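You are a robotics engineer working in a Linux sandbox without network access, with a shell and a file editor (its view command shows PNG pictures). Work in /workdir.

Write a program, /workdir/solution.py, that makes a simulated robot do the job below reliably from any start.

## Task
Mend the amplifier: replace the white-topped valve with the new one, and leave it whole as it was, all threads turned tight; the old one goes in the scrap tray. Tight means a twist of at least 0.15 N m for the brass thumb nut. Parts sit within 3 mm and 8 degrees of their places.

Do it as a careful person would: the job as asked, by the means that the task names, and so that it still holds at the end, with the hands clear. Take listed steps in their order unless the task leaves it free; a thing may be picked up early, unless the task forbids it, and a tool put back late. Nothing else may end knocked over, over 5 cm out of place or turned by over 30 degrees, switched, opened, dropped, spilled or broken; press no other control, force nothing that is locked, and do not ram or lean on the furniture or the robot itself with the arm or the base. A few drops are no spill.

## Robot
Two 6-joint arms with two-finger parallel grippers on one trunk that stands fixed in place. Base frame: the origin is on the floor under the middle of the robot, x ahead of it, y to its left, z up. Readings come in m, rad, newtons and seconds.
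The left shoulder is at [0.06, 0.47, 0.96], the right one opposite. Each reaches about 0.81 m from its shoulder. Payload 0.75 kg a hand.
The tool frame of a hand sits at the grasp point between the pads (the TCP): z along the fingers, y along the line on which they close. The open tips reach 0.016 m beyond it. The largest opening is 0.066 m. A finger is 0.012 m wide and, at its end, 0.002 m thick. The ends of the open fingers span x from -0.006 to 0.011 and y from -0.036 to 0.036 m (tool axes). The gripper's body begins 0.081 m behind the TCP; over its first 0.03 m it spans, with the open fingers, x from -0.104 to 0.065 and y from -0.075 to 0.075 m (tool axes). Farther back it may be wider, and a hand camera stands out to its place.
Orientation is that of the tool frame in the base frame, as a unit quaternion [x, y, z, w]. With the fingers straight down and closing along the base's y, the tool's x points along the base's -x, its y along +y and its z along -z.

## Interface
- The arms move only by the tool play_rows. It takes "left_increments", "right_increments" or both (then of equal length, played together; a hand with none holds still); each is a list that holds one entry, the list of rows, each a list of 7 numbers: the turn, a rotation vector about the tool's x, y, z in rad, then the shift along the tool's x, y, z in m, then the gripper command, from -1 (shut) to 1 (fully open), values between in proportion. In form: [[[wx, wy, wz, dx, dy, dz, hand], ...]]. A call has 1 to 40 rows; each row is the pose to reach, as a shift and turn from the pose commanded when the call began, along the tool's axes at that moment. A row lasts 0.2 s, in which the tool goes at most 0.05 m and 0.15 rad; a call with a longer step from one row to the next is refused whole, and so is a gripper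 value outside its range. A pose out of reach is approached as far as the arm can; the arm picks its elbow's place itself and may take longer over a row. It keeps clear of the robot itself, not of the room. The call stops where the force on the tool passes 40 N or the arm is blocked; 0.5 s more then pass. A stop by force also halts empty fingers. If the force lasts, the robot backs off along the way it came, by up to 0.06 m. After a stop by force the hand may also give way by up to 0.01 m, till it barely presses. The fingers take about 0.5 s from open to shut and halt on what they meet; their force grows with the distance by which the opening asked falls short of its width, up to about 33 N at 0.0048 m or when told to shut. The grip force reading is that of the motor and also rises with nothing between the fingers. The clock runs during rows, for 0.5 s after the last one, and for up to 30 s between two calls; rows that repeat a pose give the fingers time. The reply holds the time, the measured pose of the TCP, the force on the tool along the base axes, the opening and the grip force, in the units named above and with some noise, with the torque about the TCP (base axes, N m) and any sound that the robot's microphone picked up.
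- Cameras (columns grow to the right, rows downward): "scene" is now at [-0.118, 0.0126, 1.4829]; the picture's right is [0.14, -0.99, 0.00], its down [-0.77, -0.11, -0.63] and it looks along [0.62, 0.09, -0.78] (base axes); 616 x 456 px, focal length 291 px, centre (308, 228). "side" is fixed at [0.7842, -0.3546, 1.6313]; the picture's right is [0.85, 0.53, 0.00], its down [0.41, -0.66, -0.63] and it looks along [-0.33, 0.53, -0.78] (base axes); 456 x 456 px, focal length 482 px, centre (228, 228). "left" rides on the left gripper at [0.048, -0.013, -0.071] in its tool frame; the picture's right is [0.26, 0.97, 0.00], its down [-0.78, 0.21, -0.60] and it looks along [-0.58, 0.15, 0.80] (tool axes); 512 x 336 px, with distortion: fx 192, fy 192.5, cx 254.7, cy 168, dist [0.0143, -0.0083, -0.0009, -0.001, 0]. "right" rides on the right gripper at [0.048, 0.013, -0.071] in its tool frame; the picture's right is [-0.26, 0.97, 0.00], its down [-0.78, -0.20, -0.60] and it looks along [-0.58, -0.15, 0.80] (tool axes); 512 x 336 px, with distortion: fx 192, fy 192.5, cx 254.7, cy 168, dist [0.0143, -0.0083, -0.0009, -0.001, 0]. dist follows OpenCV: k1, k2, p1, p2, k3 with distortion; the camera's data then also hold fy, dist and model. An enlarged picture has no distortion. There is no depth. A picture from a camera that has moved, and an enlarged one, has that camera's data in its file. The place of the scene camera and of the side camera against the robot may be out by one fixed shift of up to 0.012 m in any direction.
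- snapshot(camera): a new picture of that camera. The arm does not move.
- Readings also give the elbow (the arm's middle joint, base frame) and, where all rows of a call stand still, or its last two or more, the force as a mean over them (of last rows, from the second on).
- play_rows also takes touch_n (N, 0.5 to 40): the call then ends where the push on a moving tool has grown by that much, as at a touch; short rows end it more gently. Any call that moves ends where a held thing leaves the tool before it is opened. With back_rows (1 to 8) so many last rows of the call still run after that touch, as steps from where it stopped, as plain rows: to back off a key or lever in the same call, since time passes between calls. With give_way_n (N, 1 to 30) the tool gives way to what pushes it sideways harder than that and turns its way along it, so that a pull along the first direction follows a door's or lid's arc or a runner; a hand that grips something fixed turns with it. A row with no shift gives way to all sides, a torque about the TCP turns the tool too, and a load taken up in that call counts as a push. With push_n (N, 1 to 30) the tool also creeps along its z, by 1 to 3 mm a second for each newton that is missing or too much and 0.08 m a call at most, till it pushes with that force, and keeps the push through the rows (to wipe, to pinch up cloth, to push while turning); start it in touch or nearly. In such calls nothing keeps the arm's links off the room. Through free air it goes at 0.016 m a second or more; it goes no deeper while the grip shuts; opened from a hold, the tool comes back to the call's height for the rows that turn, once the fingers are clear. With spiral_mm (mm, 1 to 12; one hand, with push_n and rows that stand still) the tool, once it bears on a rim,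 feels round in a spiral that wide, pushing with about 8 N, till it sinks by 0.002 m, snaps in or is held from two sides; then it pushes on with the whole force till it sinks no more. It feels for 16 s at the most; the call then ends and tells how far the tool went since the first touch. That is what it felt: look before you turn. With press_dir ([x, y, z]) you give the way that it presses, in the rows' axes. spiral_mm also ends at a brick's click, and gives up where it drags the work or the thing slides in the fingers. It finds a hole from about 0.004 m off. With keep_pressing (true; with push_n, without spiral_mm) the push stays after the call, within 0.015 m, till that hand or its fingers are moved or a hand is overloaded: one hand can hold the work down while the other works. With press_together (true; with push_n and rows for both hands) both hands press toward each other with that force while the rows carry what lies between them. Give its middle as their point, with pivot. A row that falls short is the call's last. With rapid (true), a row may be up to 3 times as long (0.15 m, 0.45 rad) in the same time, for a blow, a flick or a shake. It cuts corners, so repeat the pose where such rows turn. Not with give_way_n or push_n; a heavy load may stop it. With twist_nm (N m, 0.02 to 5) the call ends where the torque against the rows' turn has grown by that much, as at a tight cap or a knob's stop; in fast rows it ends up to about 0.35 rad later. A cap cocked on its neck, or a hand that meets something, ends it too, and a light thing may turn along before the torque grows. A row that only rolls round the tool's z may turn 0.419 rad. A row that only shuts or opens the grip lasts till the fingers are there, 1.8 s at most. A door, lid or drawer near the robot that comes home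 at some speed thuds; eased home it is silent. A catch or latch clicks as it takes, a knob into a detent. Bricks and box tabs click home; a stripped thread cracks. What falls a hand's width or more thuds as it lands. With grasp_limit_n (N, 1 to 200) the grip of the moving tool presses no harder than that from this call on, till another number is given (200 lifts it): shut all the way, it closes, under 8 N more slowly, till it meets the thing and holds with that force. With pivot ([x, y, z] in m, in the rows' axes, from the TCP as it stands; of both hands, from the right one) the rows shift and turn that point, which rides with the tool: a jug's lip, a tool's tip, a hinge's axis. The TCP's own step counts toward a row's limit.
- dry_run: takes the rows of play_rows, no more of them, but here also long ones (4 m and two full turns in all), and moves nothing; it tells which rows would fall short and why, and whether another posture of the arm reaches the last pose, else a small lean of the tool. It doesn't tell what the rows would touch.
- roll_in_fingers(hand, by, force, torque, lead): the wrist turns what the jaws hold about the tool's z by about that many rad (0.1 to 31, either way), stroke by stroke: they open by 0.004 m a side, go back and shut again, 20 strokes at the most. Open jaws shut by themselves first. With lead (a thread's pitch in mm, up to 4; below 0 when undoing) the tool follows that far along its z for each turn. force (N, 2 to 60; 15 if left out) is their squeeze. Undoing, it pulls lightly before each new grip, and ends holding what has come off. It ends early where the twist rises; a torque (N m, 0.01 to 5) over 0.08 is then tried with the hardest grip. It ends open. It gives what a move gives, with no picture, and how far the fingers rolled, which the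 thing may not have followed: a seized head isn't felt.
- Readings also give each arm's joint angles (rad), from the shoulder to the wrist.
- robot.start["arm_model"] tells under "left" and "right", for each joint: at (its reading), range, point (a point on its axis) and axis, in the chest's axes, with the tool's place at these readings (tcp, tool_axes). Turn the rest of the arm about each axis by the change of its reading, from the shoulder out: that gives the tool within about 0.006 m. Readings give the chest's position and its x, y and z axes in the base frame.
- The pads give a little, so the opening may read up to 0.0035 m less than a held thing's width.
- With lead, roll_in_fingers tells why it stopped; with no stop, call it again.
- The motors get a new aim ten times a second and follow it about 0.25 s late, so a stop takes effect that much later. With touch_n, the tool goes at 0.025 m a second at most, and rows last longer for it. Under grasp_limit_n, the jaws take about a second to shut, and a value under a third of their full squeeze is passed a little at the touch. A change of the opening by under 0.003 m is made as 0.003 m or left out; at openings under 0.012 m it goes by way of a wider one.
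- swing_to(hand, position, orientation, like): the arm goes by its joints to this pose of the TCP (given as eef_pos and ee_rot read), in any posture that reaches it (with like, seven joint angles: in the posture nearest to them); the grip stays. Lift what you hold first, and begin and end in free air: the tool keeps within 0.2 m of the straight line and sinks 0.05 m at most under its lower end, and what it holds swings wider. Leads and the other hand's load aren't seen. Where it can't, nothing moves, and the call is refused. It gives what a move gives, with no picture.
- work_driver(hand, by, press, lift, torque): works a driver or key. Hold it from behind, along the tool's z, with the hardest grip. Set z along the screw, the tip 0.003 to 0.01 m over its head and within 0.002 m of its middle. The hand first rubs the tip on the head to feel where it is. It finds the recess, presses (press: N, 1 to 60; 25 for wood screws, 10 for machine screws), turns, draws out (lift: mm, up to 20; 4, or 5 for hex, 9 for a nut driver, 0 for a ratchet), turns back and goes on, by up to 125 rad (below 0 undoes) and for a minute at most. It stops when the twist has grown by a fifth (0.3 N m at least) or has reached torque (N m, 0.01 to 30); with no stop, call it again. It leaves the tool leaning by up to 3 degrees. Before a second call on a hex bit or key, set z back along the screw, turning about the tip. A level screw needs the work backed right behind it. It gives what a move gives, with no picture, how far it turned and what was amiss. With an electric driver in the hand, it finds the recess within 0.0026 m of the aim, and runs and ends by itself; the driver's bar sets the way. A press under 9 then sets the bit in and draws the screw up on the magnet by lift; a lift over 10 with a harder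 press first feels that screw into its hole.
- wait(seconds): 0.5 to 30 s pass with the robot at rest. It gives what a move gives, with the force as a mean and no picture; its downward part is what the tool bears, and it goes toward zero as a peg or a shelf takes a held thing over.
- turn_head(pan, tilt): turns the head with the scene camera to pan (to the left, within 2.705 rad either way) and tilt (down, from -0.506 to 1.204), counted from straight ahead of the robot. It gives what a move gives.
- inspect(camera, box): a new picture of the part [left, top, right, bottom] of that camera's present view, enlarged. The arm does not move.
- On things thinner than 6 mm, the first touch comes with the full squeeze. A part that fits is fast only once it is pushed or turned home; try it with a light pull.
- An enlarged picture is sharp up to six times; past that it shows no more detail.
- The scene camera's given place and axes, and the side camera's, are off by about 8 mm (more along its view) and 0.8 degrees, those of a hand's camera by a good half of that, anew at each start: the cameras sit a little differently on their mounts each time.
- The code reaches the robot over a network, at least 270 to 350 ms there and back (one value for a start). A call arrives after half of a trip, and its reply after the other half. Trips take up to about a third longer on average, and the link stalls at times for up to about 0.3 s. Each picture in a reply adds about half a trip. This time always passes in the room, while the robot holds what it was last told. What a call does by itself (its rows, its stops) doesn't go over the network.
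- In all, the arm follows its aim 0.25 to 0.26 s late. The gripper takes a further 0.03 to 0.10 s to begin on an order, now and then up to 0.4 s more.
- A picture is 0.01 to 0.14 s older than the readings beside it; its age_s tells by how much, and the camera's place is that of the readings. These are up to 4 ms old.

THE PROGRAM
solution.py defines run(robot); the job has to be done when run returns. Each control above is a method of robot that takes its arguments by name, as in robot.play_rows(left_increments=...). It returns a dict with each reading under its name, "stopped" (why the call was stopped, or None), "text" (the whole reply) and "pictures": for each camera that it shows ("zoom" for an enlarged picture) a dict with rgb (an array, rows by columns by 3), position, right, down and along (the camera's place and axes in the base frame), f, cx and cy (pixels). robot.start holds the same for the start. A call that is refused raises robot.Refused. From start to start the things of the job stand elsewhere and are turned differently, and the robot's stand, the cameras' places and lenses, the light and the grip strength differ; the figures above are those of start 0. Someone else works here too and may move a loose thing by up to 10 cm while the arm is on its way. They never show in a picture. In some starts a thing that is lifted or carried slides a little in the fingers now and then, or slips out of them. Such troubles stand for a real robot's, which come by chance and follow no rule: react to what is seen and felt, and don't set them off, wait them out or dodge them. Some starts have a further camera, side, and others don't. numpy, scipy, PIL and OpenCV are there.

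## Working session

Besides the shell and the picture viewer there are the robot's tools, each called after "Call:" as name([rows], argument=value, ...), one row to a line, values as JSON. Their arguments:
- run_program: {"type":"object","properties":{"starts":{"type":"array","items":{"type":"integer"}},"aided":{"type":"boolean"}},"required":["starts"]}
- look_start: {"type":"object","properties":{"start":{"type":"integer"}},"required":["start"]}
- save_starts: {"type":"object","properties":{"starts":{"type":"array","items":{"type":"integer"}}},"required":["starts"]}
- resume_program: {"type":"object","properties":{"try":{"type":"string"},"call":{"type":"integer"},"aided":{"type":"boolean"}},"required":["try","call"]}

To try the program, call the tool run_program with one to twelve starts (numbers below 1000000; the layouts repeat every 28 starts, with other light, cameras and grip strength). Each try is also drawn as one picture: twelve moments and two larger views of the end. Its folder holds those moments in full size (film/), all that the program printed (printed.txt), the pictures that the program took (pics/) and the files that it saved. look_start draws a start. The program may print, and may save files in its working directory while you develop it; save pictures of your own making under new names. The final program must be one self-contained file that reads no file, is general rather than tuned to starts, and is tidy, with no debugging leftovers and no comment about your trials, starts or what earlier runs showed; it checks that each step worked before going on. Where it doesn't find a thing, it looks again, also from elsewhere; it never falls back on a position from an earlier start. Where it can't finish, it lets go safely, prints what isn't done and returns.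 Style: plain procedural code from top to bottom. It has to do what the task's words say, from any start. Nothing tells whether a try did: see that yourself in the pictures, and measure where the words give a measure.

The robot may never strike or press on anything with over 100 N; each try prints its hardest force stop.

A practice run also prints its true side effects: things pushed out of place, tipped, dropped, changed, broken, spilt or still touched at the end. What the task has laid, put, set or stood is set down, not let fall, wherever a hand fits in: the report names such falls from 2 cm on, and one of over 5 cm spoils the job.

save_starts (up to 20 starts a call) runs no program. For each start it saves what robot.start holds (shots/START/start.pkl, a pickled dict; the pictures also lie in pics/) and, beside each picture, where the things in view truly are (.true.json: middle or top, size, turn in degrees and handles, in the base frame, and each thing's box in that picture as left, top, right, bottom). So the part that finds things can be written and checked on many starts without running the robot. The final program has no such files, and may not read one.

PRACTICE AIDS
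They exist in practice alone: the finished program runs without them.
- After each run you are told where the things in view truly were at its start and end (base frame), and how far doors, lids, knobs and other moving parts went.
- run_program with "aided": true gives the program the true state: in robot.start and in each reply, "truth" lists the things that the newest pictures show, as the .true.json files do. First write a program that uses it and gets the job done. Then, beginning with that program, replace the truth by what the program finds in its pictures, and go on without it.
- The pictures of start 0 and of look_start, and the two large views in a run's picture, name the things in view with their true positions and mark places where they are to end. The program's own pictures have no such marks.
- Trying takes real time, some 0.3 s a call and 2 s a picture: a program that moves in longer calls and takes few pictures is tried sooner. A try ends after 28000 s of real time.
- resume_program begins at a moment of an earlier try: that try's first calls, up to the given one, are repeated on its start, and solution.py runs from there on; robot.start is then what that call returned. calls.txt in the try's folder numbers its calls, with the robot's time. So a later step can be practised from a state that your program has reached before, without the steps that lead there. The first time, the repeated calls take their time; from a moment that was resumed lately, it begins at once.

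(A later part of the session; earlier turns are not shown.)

Call:
run_program(starts=[225,230,235,240,245])

```text
start 225: the program ran to its end; ended at 1718 s after 961 calls; force stops 0; side effects: none; picture: runs/071_start225/film.png
truly, at the start (base frame, m): retainer bar middle [0.38, 0.09, 0.928], turned -90.0 degrees; valve middle [0.38, 0.122, 0.882], turned -90.0 degrees; valve middle [0.461, -0.186, 0.806], turned 123.0 degrees; brass thumb nut middle [0.38, 0.175, 0.939], turned -90.0 degrees; brass thumb nut middle [0.38, 0.005, 0.939], turned -90.0 degrees; white-topped valve middle [0.38, 0.058, 0.882], turned -90.0 degrees; scrap top [0.362, -0.126, 0.796], turned -117.0 degrees; amplifier chassis middle [0.414, 0.09, 0.865], turned -90.0 degrees; scrap tray middle [0.362, -0.126, 0.807], turned -117.0 degrees; service work board middle [0.41, 0.08, 0.793], turned -90.0 degrees; cavity cover middle [0.703, 0.14, 0.932], turned -90.0 degrees
truly, at the end (base frame, m): retainer bar middle [0.376, 0.086, 0.928], turned -89.0 degrees; valve middle [0.376, 0.119, 0.882], turned -89.0 degrees; valve middle [0.377, 0.055, 0.882], turned 166.0 degrees; brass thumb nut middle [0.375, 0.172, 0.939], turned -174.0 degrees; brass thumb nut middle [0.378, 0.002, 0.939], turned -96.0 degrees; white-topped valve middle [0.359, -0.121, 0.811], turned -27.0 degrees; scrap top [0.362, -0.126, 0.796], turned -117.0 degrees; job sheet middle [0.4, -0.415, 0.781], its own corners [[0.315, -0.382, 0.78], [0.341, -0.484, 0.781], [0.484, -0.448, 0.78], [0.459, -0.346, 0.78]], 100% lying open; scrap tray middle [0.362, -0.126, 0.807], turned -117.0 degrees; amplifier chassis middle [0.411, 0.088, 0.865], turned -89.0 degrees; service work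 board middle [0.41, 0.08, 0.793], turned -90.0 degrees; amplifier leaflet middle [0.415, 0.612, 0.913], turned -89.0 degrees; lithium cell middle [0.6, -0.34, 0.819], turned 30.0 degrees; lithium cell middle [0.6, -0.28, 0.819], turned -10.0 degrees; mixing cup middle [0.57, -0.45, 0.808], turned -90.0 degrees; truss rod wrench middle [0.601, 0.429, 0.8], turned -8.0 degrees
truly, parts that move: case carrying handle turns from 0 (shut) to 90 (open) degrees: 0 at the start, 0 to 0 on the way, 0 at the end; guitar blend knob turns from 0 (shut) to 300 (open) degrees: 300 at the start, 300 to 300 on the way, 300 at the end; guitar tone knob turns from 0 (shut) to 300 (open) degrees: 300 at the start, 300 to 300 on the way, 300 at the end
The right nut stands firm against 0.35 N m.
The left nut stands firm against 0.42 N m.
The right nut stands firm against 0.36 N m.
The left nut stands firm against 0.38 N m.
The amplifier is mended.

start 230: the program ran to its end; ended at 1966 s after 956 calls; force stops 0; side effects: none; picture: runs/071_start230/film.png
truly, at the start (base frame, m): retainer bar middle [0.38, 0.04, 0.928], turned -90.0 degrees; valve middle [0.38, 0.072, 0.882], turned -90.0 degrees; valve middle [0.286, 0.021, 0.802], turned 176.0 degrees; brass thumb nut middle [0.38, 0.125, 0.939], turned -90.0 degrees; brass thumb nut middle [0.38, -0.045, 0.939], turned -90.0 degrees; white-topped valve middle [0.38, 0.008, 0.882], turned -90.0 degrees; scrap top [0.35, -0.17, 0.796], turned -90.0 degrees; scrap tray middle [0.35, -0.17, 0.807], turned -90.0 degrees; amplifier chassis middle [0.414, 0.04, 0.865], turned -90.0 degrees; service work board middle [0.41, 0.03, 0.793], turned -90.0 degrees; cavity cover middle [0.703, 0.09, 0.932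], turned -90.0 degrees
truly, at the end (base frame, m): retainer bar middle [0.379, 0.042, 0.928], turned -90.0 degrees; valve middle [0.379, 0.073, 0.882], turned -90.0 degrees; valve middle [0.379, 0.009, 0.882], turned -167.0 degrees; brass thumb nut middle [0.38, 0.126, 0.939], turned 175.0 degrees; brass thumb nut middle [0.378, -0.044, 0.939], turned -163.0 degrees; white-topped valve middle [0.348, -0.165, 0.811], turned 0.0 degrees; scrap top [0.35, -0.169, 0.796], turned -90.0 degrees; scrap tray middle [0.35, -0.169, 0.807], turned -90.0 degrees; amplifier leaflet middle [0.401, 0.553, 0.913], turned -96.0 degrees; job sheet middle [0.4, -0.465, 0.781], its own corners [[0.315, -0.432, 0.78], [0.341, -0.534, 0.781], [0.484, -0.498, 0.78], [0.459, -0.396, 0.78]], 100% lying open; amplifier chassis middle [0.413, 0.041, 0.865], turned -90.0 degrees; lithium cell middle [0.6, -0.33, 0.819], turned -10.0 degrees; lithium cell middle [0.6, -0.39, 0.819], turned 30.0 degrees; truss rod wrench middle [0.601, 0.379, 0.8], turned -8.0 degrees; service work board middle [0.41, 0.03, 0.793], turned -90.0 degrees; dusting cloth middle [0.649, 0.392, 0.842], its own corners [[0.607, 0.388, 0.81], [0.654, 0.342, 0.838], [0.71, 0.41, 0.845], [0.652, 0.372, 0.843]], 66% lying open
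truly, parts that move: case carrying handle turns from 0 (shut) to 90 (open) degrees: 0 at the start, 0 to 0 on the way, 0 at the end; guitar blend knob turns from 0 (shut) to 300 (open) degrees: 300 at the start, 300 to 300 on the way, 300 at the end; guitar tone knob turns from 0 (shut) to 300 (open) degrees: 300 at the start, 300 to 300 on the way, 300 at the end; test button slides from 0 (shut) to 2 (open) mm: -0 at the start, -0 to -0 on the way, -0 at the end
The right nut stands firm against 0.25 N m.
The left nut stands firm against 0.35 N m.
The right nut stands firm against 0.25 N m.
The left nut stands firm against 0.49 N m.
The amplifier is mended.

start 235: the program ran to its end; ended at 1577 s after 788 calls; force stops 0; side effects: none; picture: runs/071_start235/film.png
truly, at the start (base frame, m): retainer bar middle [0.33, 0.14, 0.928], turned -90.0 degrees; valve middle [0.33, 0.172, 0.882], turned -90.0 degrees; valve middle [0.251, 0.115, 0.806], turned -22.0 degrees; brass thumb nut middle [0.33, 0.225, 0.939], turned -90.0 degrees; brass thumb nut middle [0.33, 0.055, 0.939], turned -90.0 degrees; white-topped valve middle [0.33, 0.108, 0.882], turned -90.0 degrees; scrap top [0.347, -0.138, 0.796], turned 130.0 degrees; amplifier chassis middle [0.364, 0.14, 0.865], turned -90.0 degrees; truss rod wrench middle [0.551, 0.479, 0.8], turned -8.0 degrees; dusting cloth middle [0.599, 0.492, 0.842], its own corners [[0.557, 0.488, 0.81], [0.603, 0.442, 0.838], [0.66, 0.51, 0.845], [0.602, 0.472, 0.843]], 66% lying open; amplifier leaflet middle [0.356, 0.663, 0.913], turned -85.0 degrees; cavity cover middle [0.653, 0.19, 0.932], turned -90.0 degrees; polishing rag middle [0.631, 0.47, 0.843], its own corners [[0.559, 0.469,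 0.843], [0.636, 0.438, 0.817], [0.691, 0.477, 0.822], [0.631, 0.475, 0.845]], 80% lying open; spare pickup ring middle [0.605, 0.594, 0.879], turned -2.0 degrees; job sheet middle [0.35, -0.365, 0.781], its own corners [[0.266, -0.332, 0.78], [0.291, -0.434, 0.781], [0.434, -0.398, 0.78], [0.409, -0.296, 0.78]], 100% lying open; service work board middle [0.36, 0.13, 0.793], turned -90.0 degrees
truly, at the end (base frame, m): retainer bar middle [0.329, 0.143, 0.928], turned -91.0 degrees; valve middle [0.329, 0.175, 0.882], turned -91.0 degrees; valve middle [0.328, 0.111, 0.882], turned -161.0 degrees; brass thumb nut middle [0.33, 0.228, 0.939], turned -179.0 degrees; brass thumb nut middle [0.327, 0.058, 0.939], turned -149.0 degrees; white-topped valve middle [0.343, -0.135, 0.811], turned 41.0 degrees; scrap top [0.346, -0.137, 0.796], turned 130.0 degrees; amplifier chassis middle [0.362, 0.142, 0.865], turned -91.0 degrees; job sheet middle [0.35, -0.365, 0.781], its own corners [[0.266, -0.332, 0.78], [0.291, -0.434, 0.781], [0.434, -0.398, 0.78], [0.409, -0.296, 0.78]], 100% lying open; scrap tray middle [0.346, -0.137, 0.807], turned 130.0 degrees; service work board middle [0.36, 0.131, 0.793], turned -90.0 degrees; lithium cell middle [0.55, -0.29, 0.819], turned 30.0 degrees; mixing cup middle [0.52, -0.4, 0.808], turned -90.0 degrees; lithium cell middle [0.55, -0.23, 0.819], turned -10.0 degrees; cavity cover middle [0.653, 0.19, 0.932], turned -90.0 degrees; truss rod wrench middle [0.551, 0.479, 0.8], turned -8.0 degrees
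truly, parts that move: test button slides from 0 (shut) to 2 (open) mm: -0 at the start, -0 to -0 on the way, -0 at the end; guitar blend knob turns from 0 (shut) to 300 (open) degrees: 300 at the start, 300 to 300 on the way, 300 at the end; guitar tone knob turns from 0 (shut) to 300 (open) degrees: 300 at the start, 300 to 300 on the way, 300 at the end; case carrying handle turns from 0 (shut) to 90 (open) degrees: 0 at the start, 0 to 0 on the way, 0 at the end
take off the left nut: the nut slipped out of the fingers
The right nut stands firm against 0.49 N m.
The left nut stands firm against 0.41 N m.
The right nut stands firm against 0.36 N m.
The left nut stands firm against 0.42 N m.
The amplifier is mended.

start 240: the program ran to its end; ended at 1740 s after 951 calls; force stops 0; side effects: none; picture: runs/071_start240/film.png
truly, at the start (base frame, m): retainer bar middle [0.48, 0.19, 0.928], turned -90.0 degrees; valve middle [0.48, 0.222, 0.882], turned -90.0 degrees; valve middle [0.59, -0.055, 0.807], turned 109.0 degrees; brass thumb nut middle [0.48, 0.275, 0.939], turned -90.0 degrees; brass thumb nut middle [0.48, 0.105, 0.939], turned -90.0 degrees; white-topped valve middle [0.48, 0.158, 0.882], turned -90.0 degrees; scrap top [0.45, -0.02, 0.796], turned -90.0 degrees; scrap tray middle [0.45, -0.02, 0.807], turned -90.0 degrees; amplifier chassis middle [0.514, 0.19, 0.865], turned -90.0 degrees; service work board middle [0.51, 0.18, 0.793], turned -90.0 degrees
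truly, at the end (base frame, m): retainer bar middle [0.479, 0.191, 0.928], turned -90.0 degrees; valve middle [0.479, 0.222, 0.882], turned -90.0 degrees; valve middle [0.479, 0.158, 0.882], turned 162.0 degrees; brass thumb nut middle [0.48, 0.275, 0.939], turned -158.0 degrees; brass thumb nut middle [0.479, 0.105, 0.939], turned -38.0 degrees; white-topped valve middle [0.456, -0.015, 0.812], turned -1.0 degrees; scrap top [0.448, -0.02, 0.796], turned -90.0 degrees; amplifier chassis middle [0.513, 0.19, 0.865], turned -90.0 degrees; job sheet middle [0.5, -0.315, 0.781], its own corners [[0.416, -0.282, 0.78], [0.441, -0.384, 0.781], [0.584, -0.348, 0.78], [0.559, -0.246, 0.78]], 100% lying open; service work board middle [0.51, 0.18, 0.793], turned -90.0 degrees
truly, parts that move: guitar blend knob turns from 0 (shut) to 300 (open) degrees: 300 at the start, 300 to 300 on the way, 300 at the end; guitar tone knob turns from 0 (shut) to 300 (open) degrees: 300 at the start, 300 to 300 on the way, 300 at the end; case carrying handle turns from 0 (shut) to 90 (open) degrees: 0 at the start, 0 to 0 on the way, 0 at the end
The right nut stands firm against 0.39 N m.
The left nut stands firm against 0.52 N m.
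The right nut stands firm against 0.31 N m.
The left nut stands firm against 0.49 N m.
The amplifier is mended.

start 245: the program ran to its end; ended at 1680 s after 937 calls; force stops 0; side effects: none; picture: runs/071_start245/film.png
truly, at the start (base frame, m): retainer bar middle [0.43, 0.09, 0.928], turned -90.0 degrees; valve middle [0.43, 0.122, 0.882], turned -90.0 degrees; valve middle [0.572, -0.16, 0.806], turned -36.0 degrees; brass thumb nut middle [0.43, 0.175, 0.939], turned -90.0 degrees; brass thumb nut middle [0.43, 0.005, 0.939], turned -90.0 degrees; white-topped valve middle [0.43, 0.058, 0.882], turned -90.0 degrees; scrap top [0.379, -0.098, 0.796], turned 6.0 degrees; scrap tray middle [0.379, -0.098, 0.807], turned 6.0 degrees; amplifier chassis middle [0.464, 0.09, 0.865], turned -90.0 degrees; service work board middle [0.46, 0.08, 0.793], turned -90.0 degrees
truly, at the end (base frame, m): retainer bar middle [0.429, 0.091, 0.928], turned -90.0 degrees; valve middle [0.43, 0.123, 0.882], turned -90.0 degrees; valve middle [0.429, 0.059, 0.882], turned -159.0 degrees; brass thumb nut middle [0.43, 0.176, 0.939], turned -172.0 degrees; brass thumb nut middle [0.429, 0.006, 0.939], turned -95.0 degrees; white-topped valve middle [0.382, -0.101, 0.811], turned -84.0 degrees; scrap top [0.379, -0.098, 0.796], turned 6.0 degrees; job sheet middle [0.45, -0.415, 0.781], its own corners [[0.366, -0.382, 0.78], [0.391, -0.484, 0.781], [0.534, -0.448, 0.78], [0.509, -0.346, 0.78]], 100% lying open; scrap tray middle [0.379, -0.098, 0.807], turned 6.0 degrees; amplifier chassis middle [0.464, 0.09, 0.865], turned -90.0 degrees; service work board middle [0.46, 0.08, 0.793], turned -90.0 degrees; amplifier leaflet middle [0.477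, 0.614, 0.913], turned -92.0 degrees
truly, parts that move: case carrying handle turns from 0 (shut) to 90 (open) degrees: 0 at the start, 0 to 0 on the way, 0 at the end; guitar blend knob turns from 0 (shut) to 300 (open) degrees: 300 at the start, 300 to 300 on the way, 300 at the end; guitar tone knob turns from 0 (shut) to 300 (open) degrees: 300 at the start, 300 to 300 on the way, 300 at the end
The right nut stands firm against 0.21 N m.
The left nut stands firm against 0.39 N m.
The right nut stands firm against 0.24 N m.
The left nut stands firm against 0.47 N m.
The amplifier is mended.
```

```bash
cd /workdir && cmp solution.py final_070.py && echo same && wc -l solution.py && python -c "import ast;ast.parse(open('solution.py').read());print('parses')" && ls runs | tail -12
```

```text
same
1956 solution.py
parses
068_start185
069_start185
070_start200
070_start205
070_start210
070_start215
070_start220
071_start225
071_start230
071_start235
071_start240
071_start245
```

View /workdir/runs/071_start235/film.png

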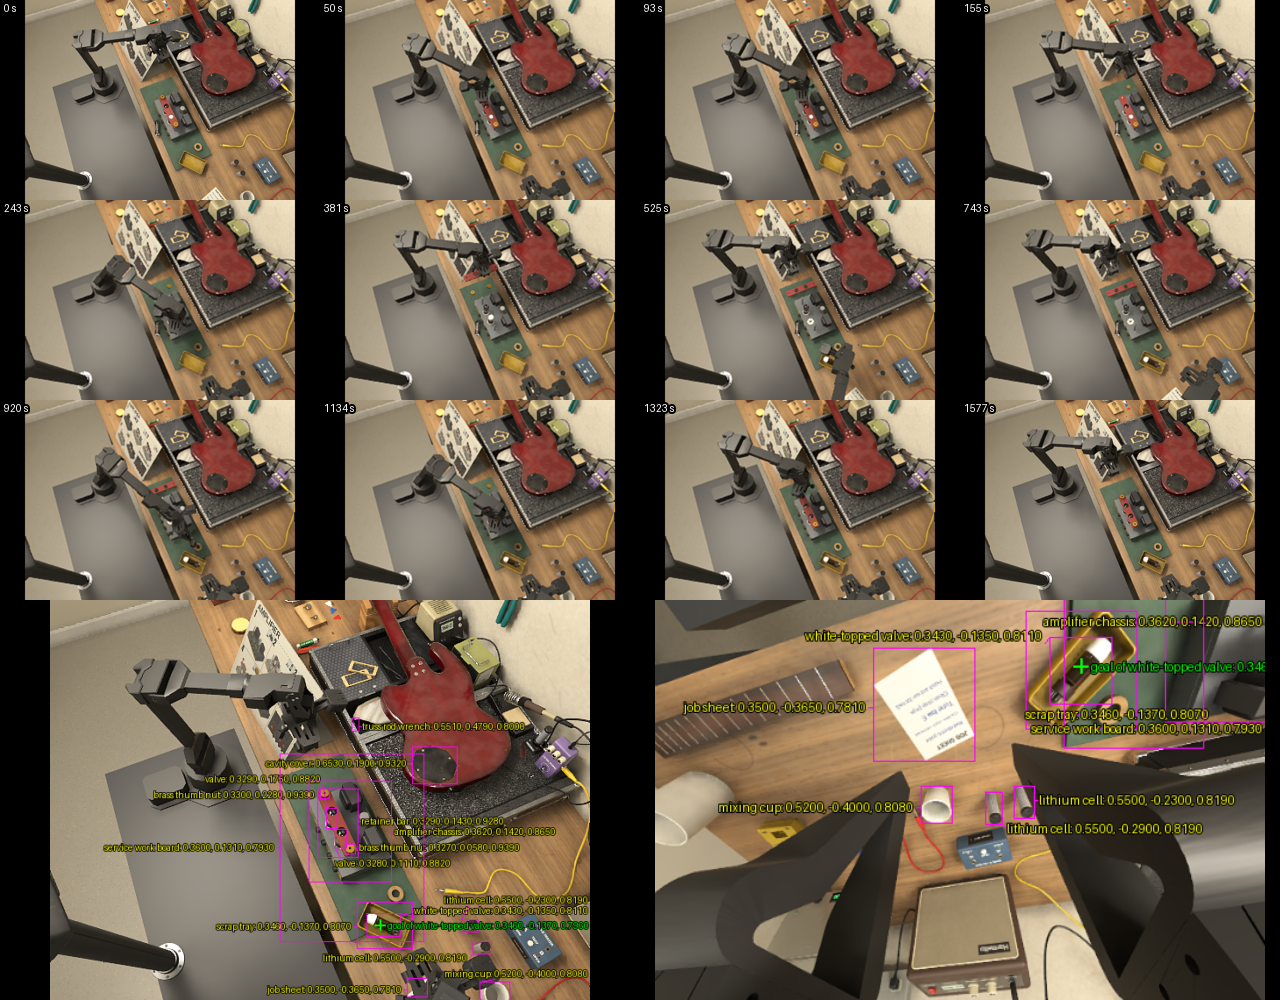

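```bash
cd /workdir && ls runs/070_start200 runs/070_start200/film && python - <<'E'
from PIL import Image, ImageDraw
import glob
ds=sorted(glob.glob('runs/070_start*')+glob.glob('runs/071_start*'))
ims=[]
for d in ds:
    f=sorted(glob.glob(d+'/film/*'))
    print(d,f[-1],Image.open(f[-1]).size)
E
for d in runs/070_start* runs/071_start*; do echo "== $d"; tail -n 4 $d/printed.txt; done
```

```text
runs/070_start200:
calls.txt
film
film.png
pics
printed.txt
solution.py

runs/070_start200/film:
00_0s.png
01_49s.png
02_101s.png
03_166s.png
04_257s.png
05_403s.png
06_621s.png
07_771s.png
08_952s.png
09_1176s.png
10_1448s.png
11_1765s.png
runs/070_start200 runs/070_start200/film/11_1765s.png (640, 400)
runs/070_start205 runs/070_start205/film/11_1715s.png (640, 400)
runs/070_start210 runs/070_start210/film/11_1675s.png (640, 400)
runs/070_start215 runs/070_start215/film/11_1374s.png (640, 400)
runs/070_start220 runs/070_start220/film/11_1689s.png (640, 400)
runs/071_start225 runs/071_start225/film/11_1718s.png (640, 400)
runs/071_start230 runs/071_start230/film/11_1966s.png (640, 400)
runs/071_start235 runs/071_start235/film/11_1577s.png (640, 400)
runs/071_start240 runs/071_start240/film/11_1740s.png (640, 400)
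runs/071_start245 runs/071_start245/film/11_1680s.png (640, 400)
== runs/070_start200
The left nut stands firm against 0.45 N m.
The right nut stands firm against 0.33 N m.
The left nut stands firm against 0.51 N m.
The amplifier is mended.
== runs/070_start205
The left nut stands firm against 0.46 N m.
The right nut stands firm against 0.25 N m.
The left nut stands firm against 0.50 N m.
The amplifier is mended.
== runs/070_start210
The left nut stands firm against 0.44 N m.
The right nut stands firm against 0.27 N m.
The left nut stands firm against 0.53 N m.
The amplifier is mended.
== runs/070_start215
The left nut stands firm against 0.42 N m.
The right nut stands firm against 0.40 N m.
The left nut stands firm against 0.46 N m.
The amplifier is mended.
== runs/070_start220
The left nut stands firm against 0.40 N m.
The right nut stands firm against 0.32 N m.
The left nut stands firm against 0.40 N m.
The amplifier is mended.
== runs/071_start225
The left nut stands firm against 0.42 N m.
The right nut stands firm against 0.36 N m.
The left nut stands firm against 0.38 N m.
The amplifier is mended.
== runs/071_start230
The left nut stands firm against 0.35 N m.
The right nut stands firm against 0.25 N m.
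The left nut stands firm against 0.49 N m.
The amplifier is mended.
== runs/071_start235
The left nut stands firm against 0.41 N m.
The right nut stands firm against 0.36 N m.
The left nut stands firm against 0.42 N m.
The amplifier is mended.
== runs/071_start240
The left nut stands firm against 0.52 N m.
The right nut stands firm against 0.31 N m.
The left nut stands firm against 0.49 N m.
The amplifier is mended.
== runs/071_start245
The left nut stands firm against 0.39 N m.
The right nut stands firm against 0.24 N m.
The left nut stands firm against 0.47 N m.
The amplifier is mended.
```

```bash
cd /workdir && python - <<'E'
from PIL import Image, ImageDraw
import glob
ds=sorted(glob.glob('runs/070_start*')+glob.glob('runs/071_start*'))
W,H=640,400
M=Image.new('RGB',(W*3,H*4))
for i,d in enumerate(ds):
    im=Image.open(sorted(glob.glob(d+'/film/*'))[-1]).convert('RGB')
    ImageDraw.Draw(im).text((5,5),d.split('_')[-1],fill=(255,255,0))
    M.paste(im,((i%3)*W,(i//3)*H))
M.save('ends_last_ten.png')
E
for d in runs/070_start* runs/071_start*; do cmp $d/solution.py solution.py || echo differs $d; echo "== $d: $(wc -l < $d/printed.txt) lines"; grep -i -E "slip|lost|drop|fell|not |again" $d/printed.txt; done
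```

```text
== runs/070_start200: 5 lines
The right nut stands firm against 0.34 N m.
The left nut stands firm against 0.45 N m.
The right nut stands firm against 0.33 N m.
The left nut stands firm against 0.51 N m.
== runs/070_start205: 5 lines
The right nut stands firm against 0.30 N m.
The left nut stands firm against 0.46 N m.
The right nut stands firm against 0.25 N m.
The left nut stands firm against 0.50 N m.
== runs/070_start210: 5 lines
The right nut stands firm against 0.21 N m.
The left nut stands firm against 0.44 N m.
The right nut stands firm against 0.27 N m.
The left nut stands firm against 0.53 N m.
== runs/070_start215: 5 lines
The right nut stands firm against 0.43 N m.
The left nut stands firm against 0.42 N m.
The right nut stands firm against 0.40 N m.
The left nut stands firm against 0.46 N m.
== runs/070_start220: 5 lines
The right nut stands firm against 0.28 N m.
The left nut stands firm against 0.40 N m.
The right nut stands firm against 0.32 N m.
The left nut stands firm against 0.40 N m.
== runs/071_start225: 5 lines
The right nut stands firm against 0.35 N m.
The left nut stands firm against 0.42 N m.
The right nut stands firm against 0.36 N m.
The left nut stands firm against 0.38 N m.
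== runs/071_start230: 5 lines
The right nut stands firm against 0.25 N m.
The left nut stands firm against 0.35 N m.
The right nut stands firm against 0.25 N m.
The left nut stands firm against 0.49 N m.
== runs/071_start235: 6 lines
take off the left nut: the nut slipped out of the fingers
The right nut stands firm against 0.49 N m.
The left nut stands firm against 0.41 N m.
The right nut stands firm against 0.36 N m.
The left nut stands firm against 0.42 N m.
== runs/071_start240: 5 lines
The right nut stands firm against 0.39 N m.
The left nut stands firm against 0.52 N m.
The right nut stands firm against 0.31 N m.
The left nut stands firm against 0.49 N m.
== runs/071_start245: 5 lines
The right nut stands firm against 0.21 N m.
The left nut stands firm against 0.39 N m.
The right nut stands firm against 0.24 N m.
The left nut stands firm against 0.47 N m.
```

View /workdir/ends_last_ten.png

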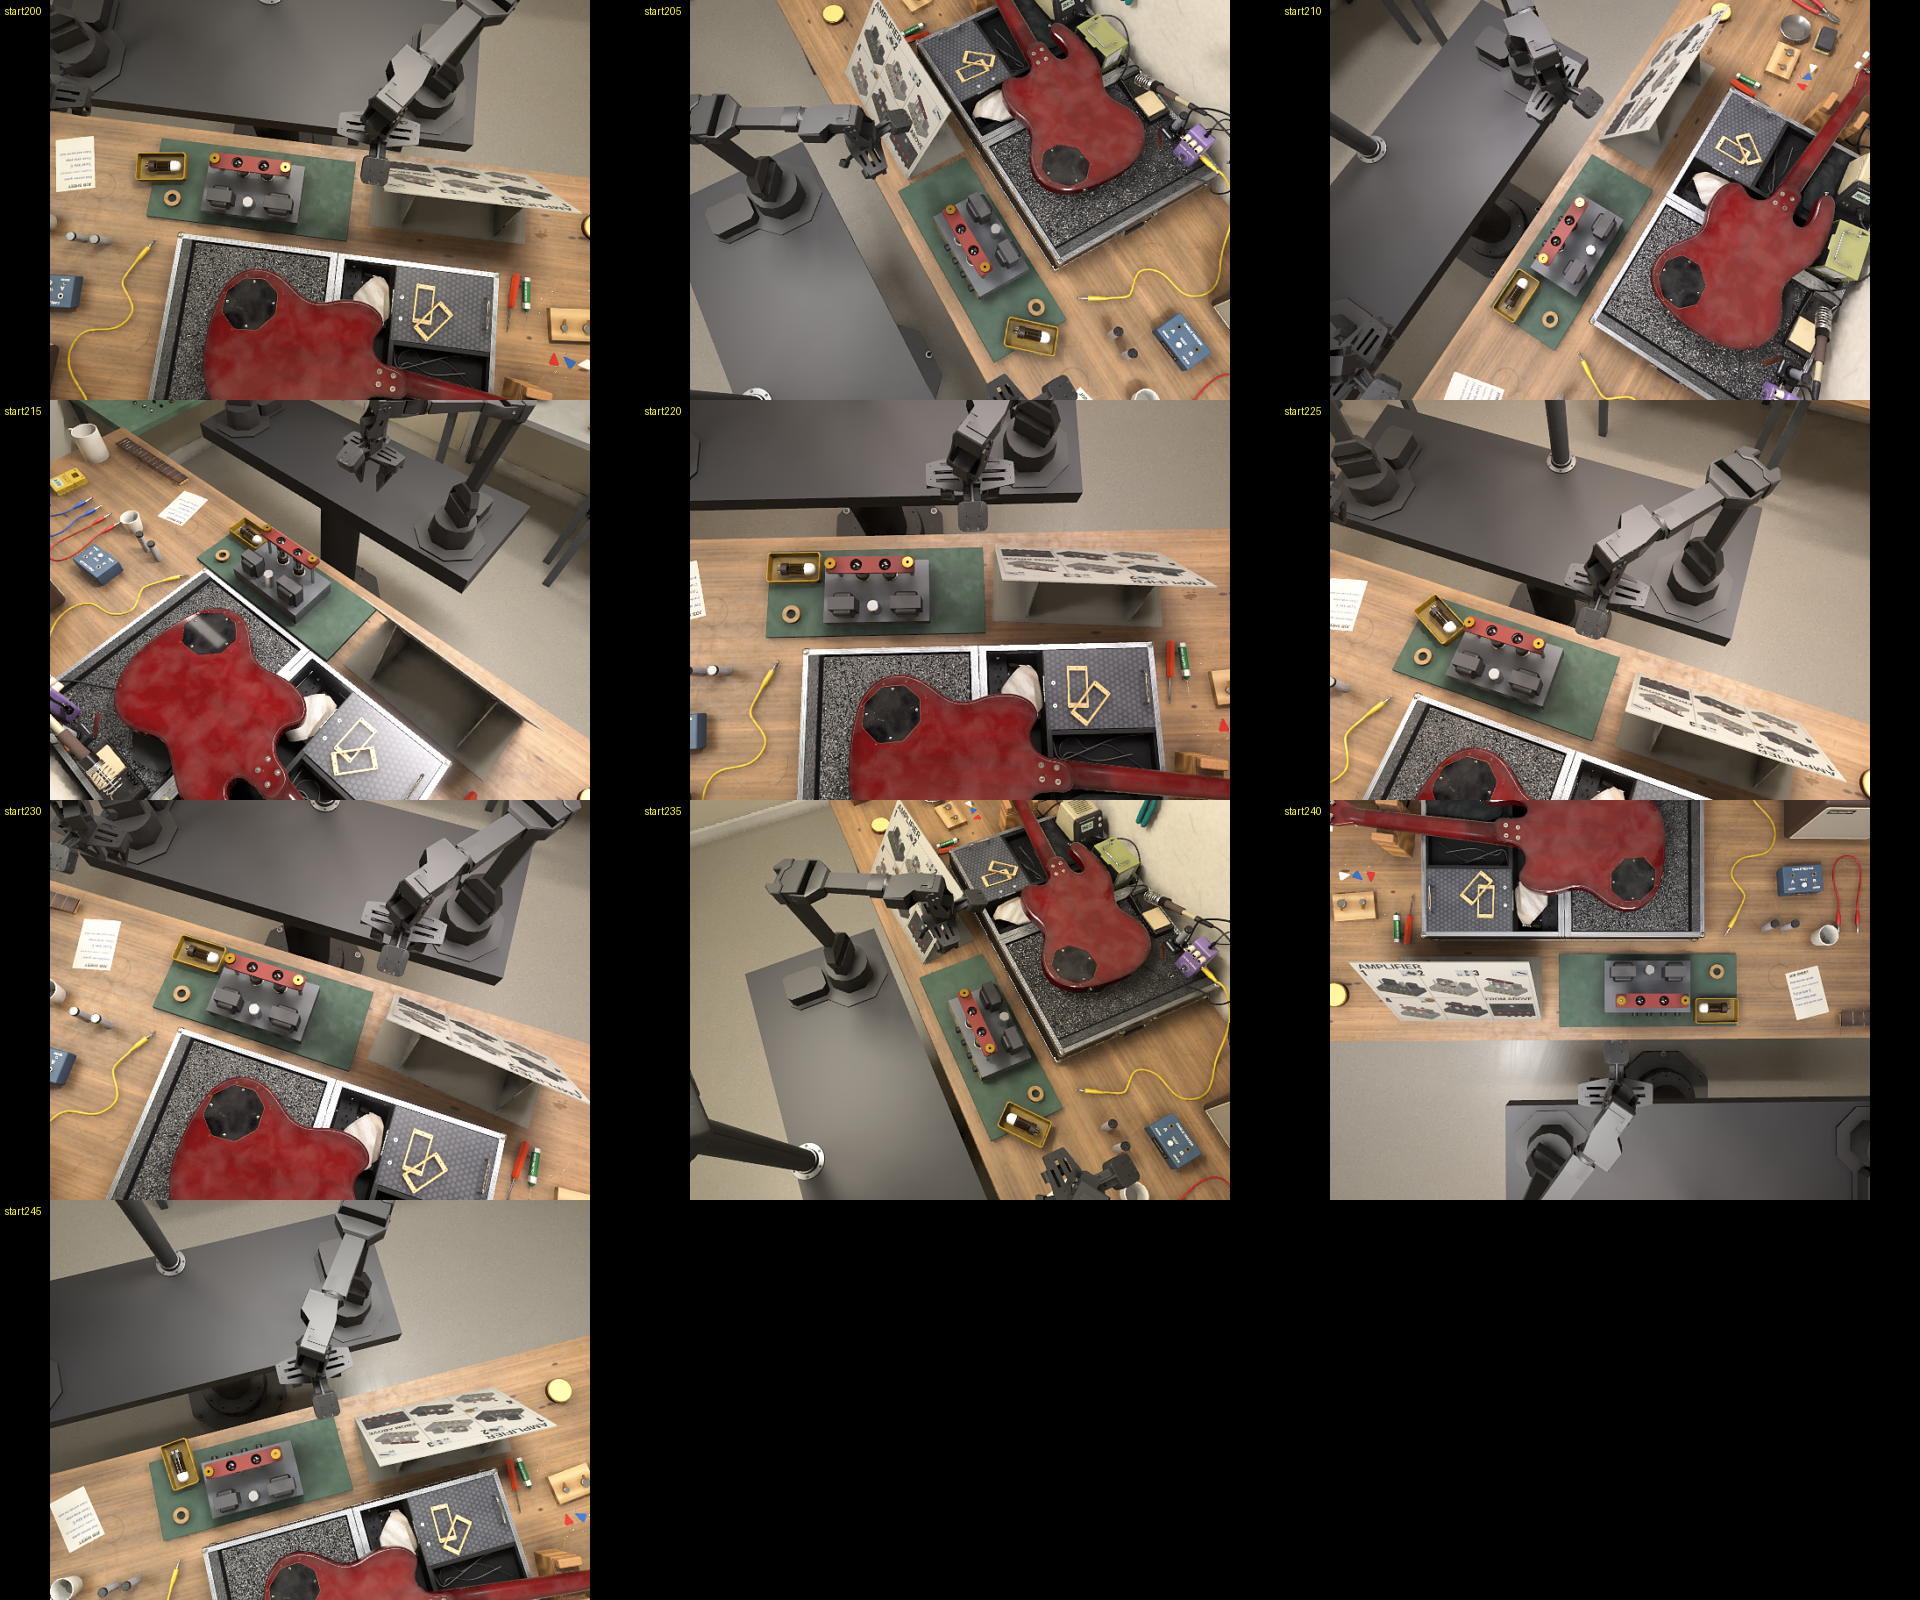

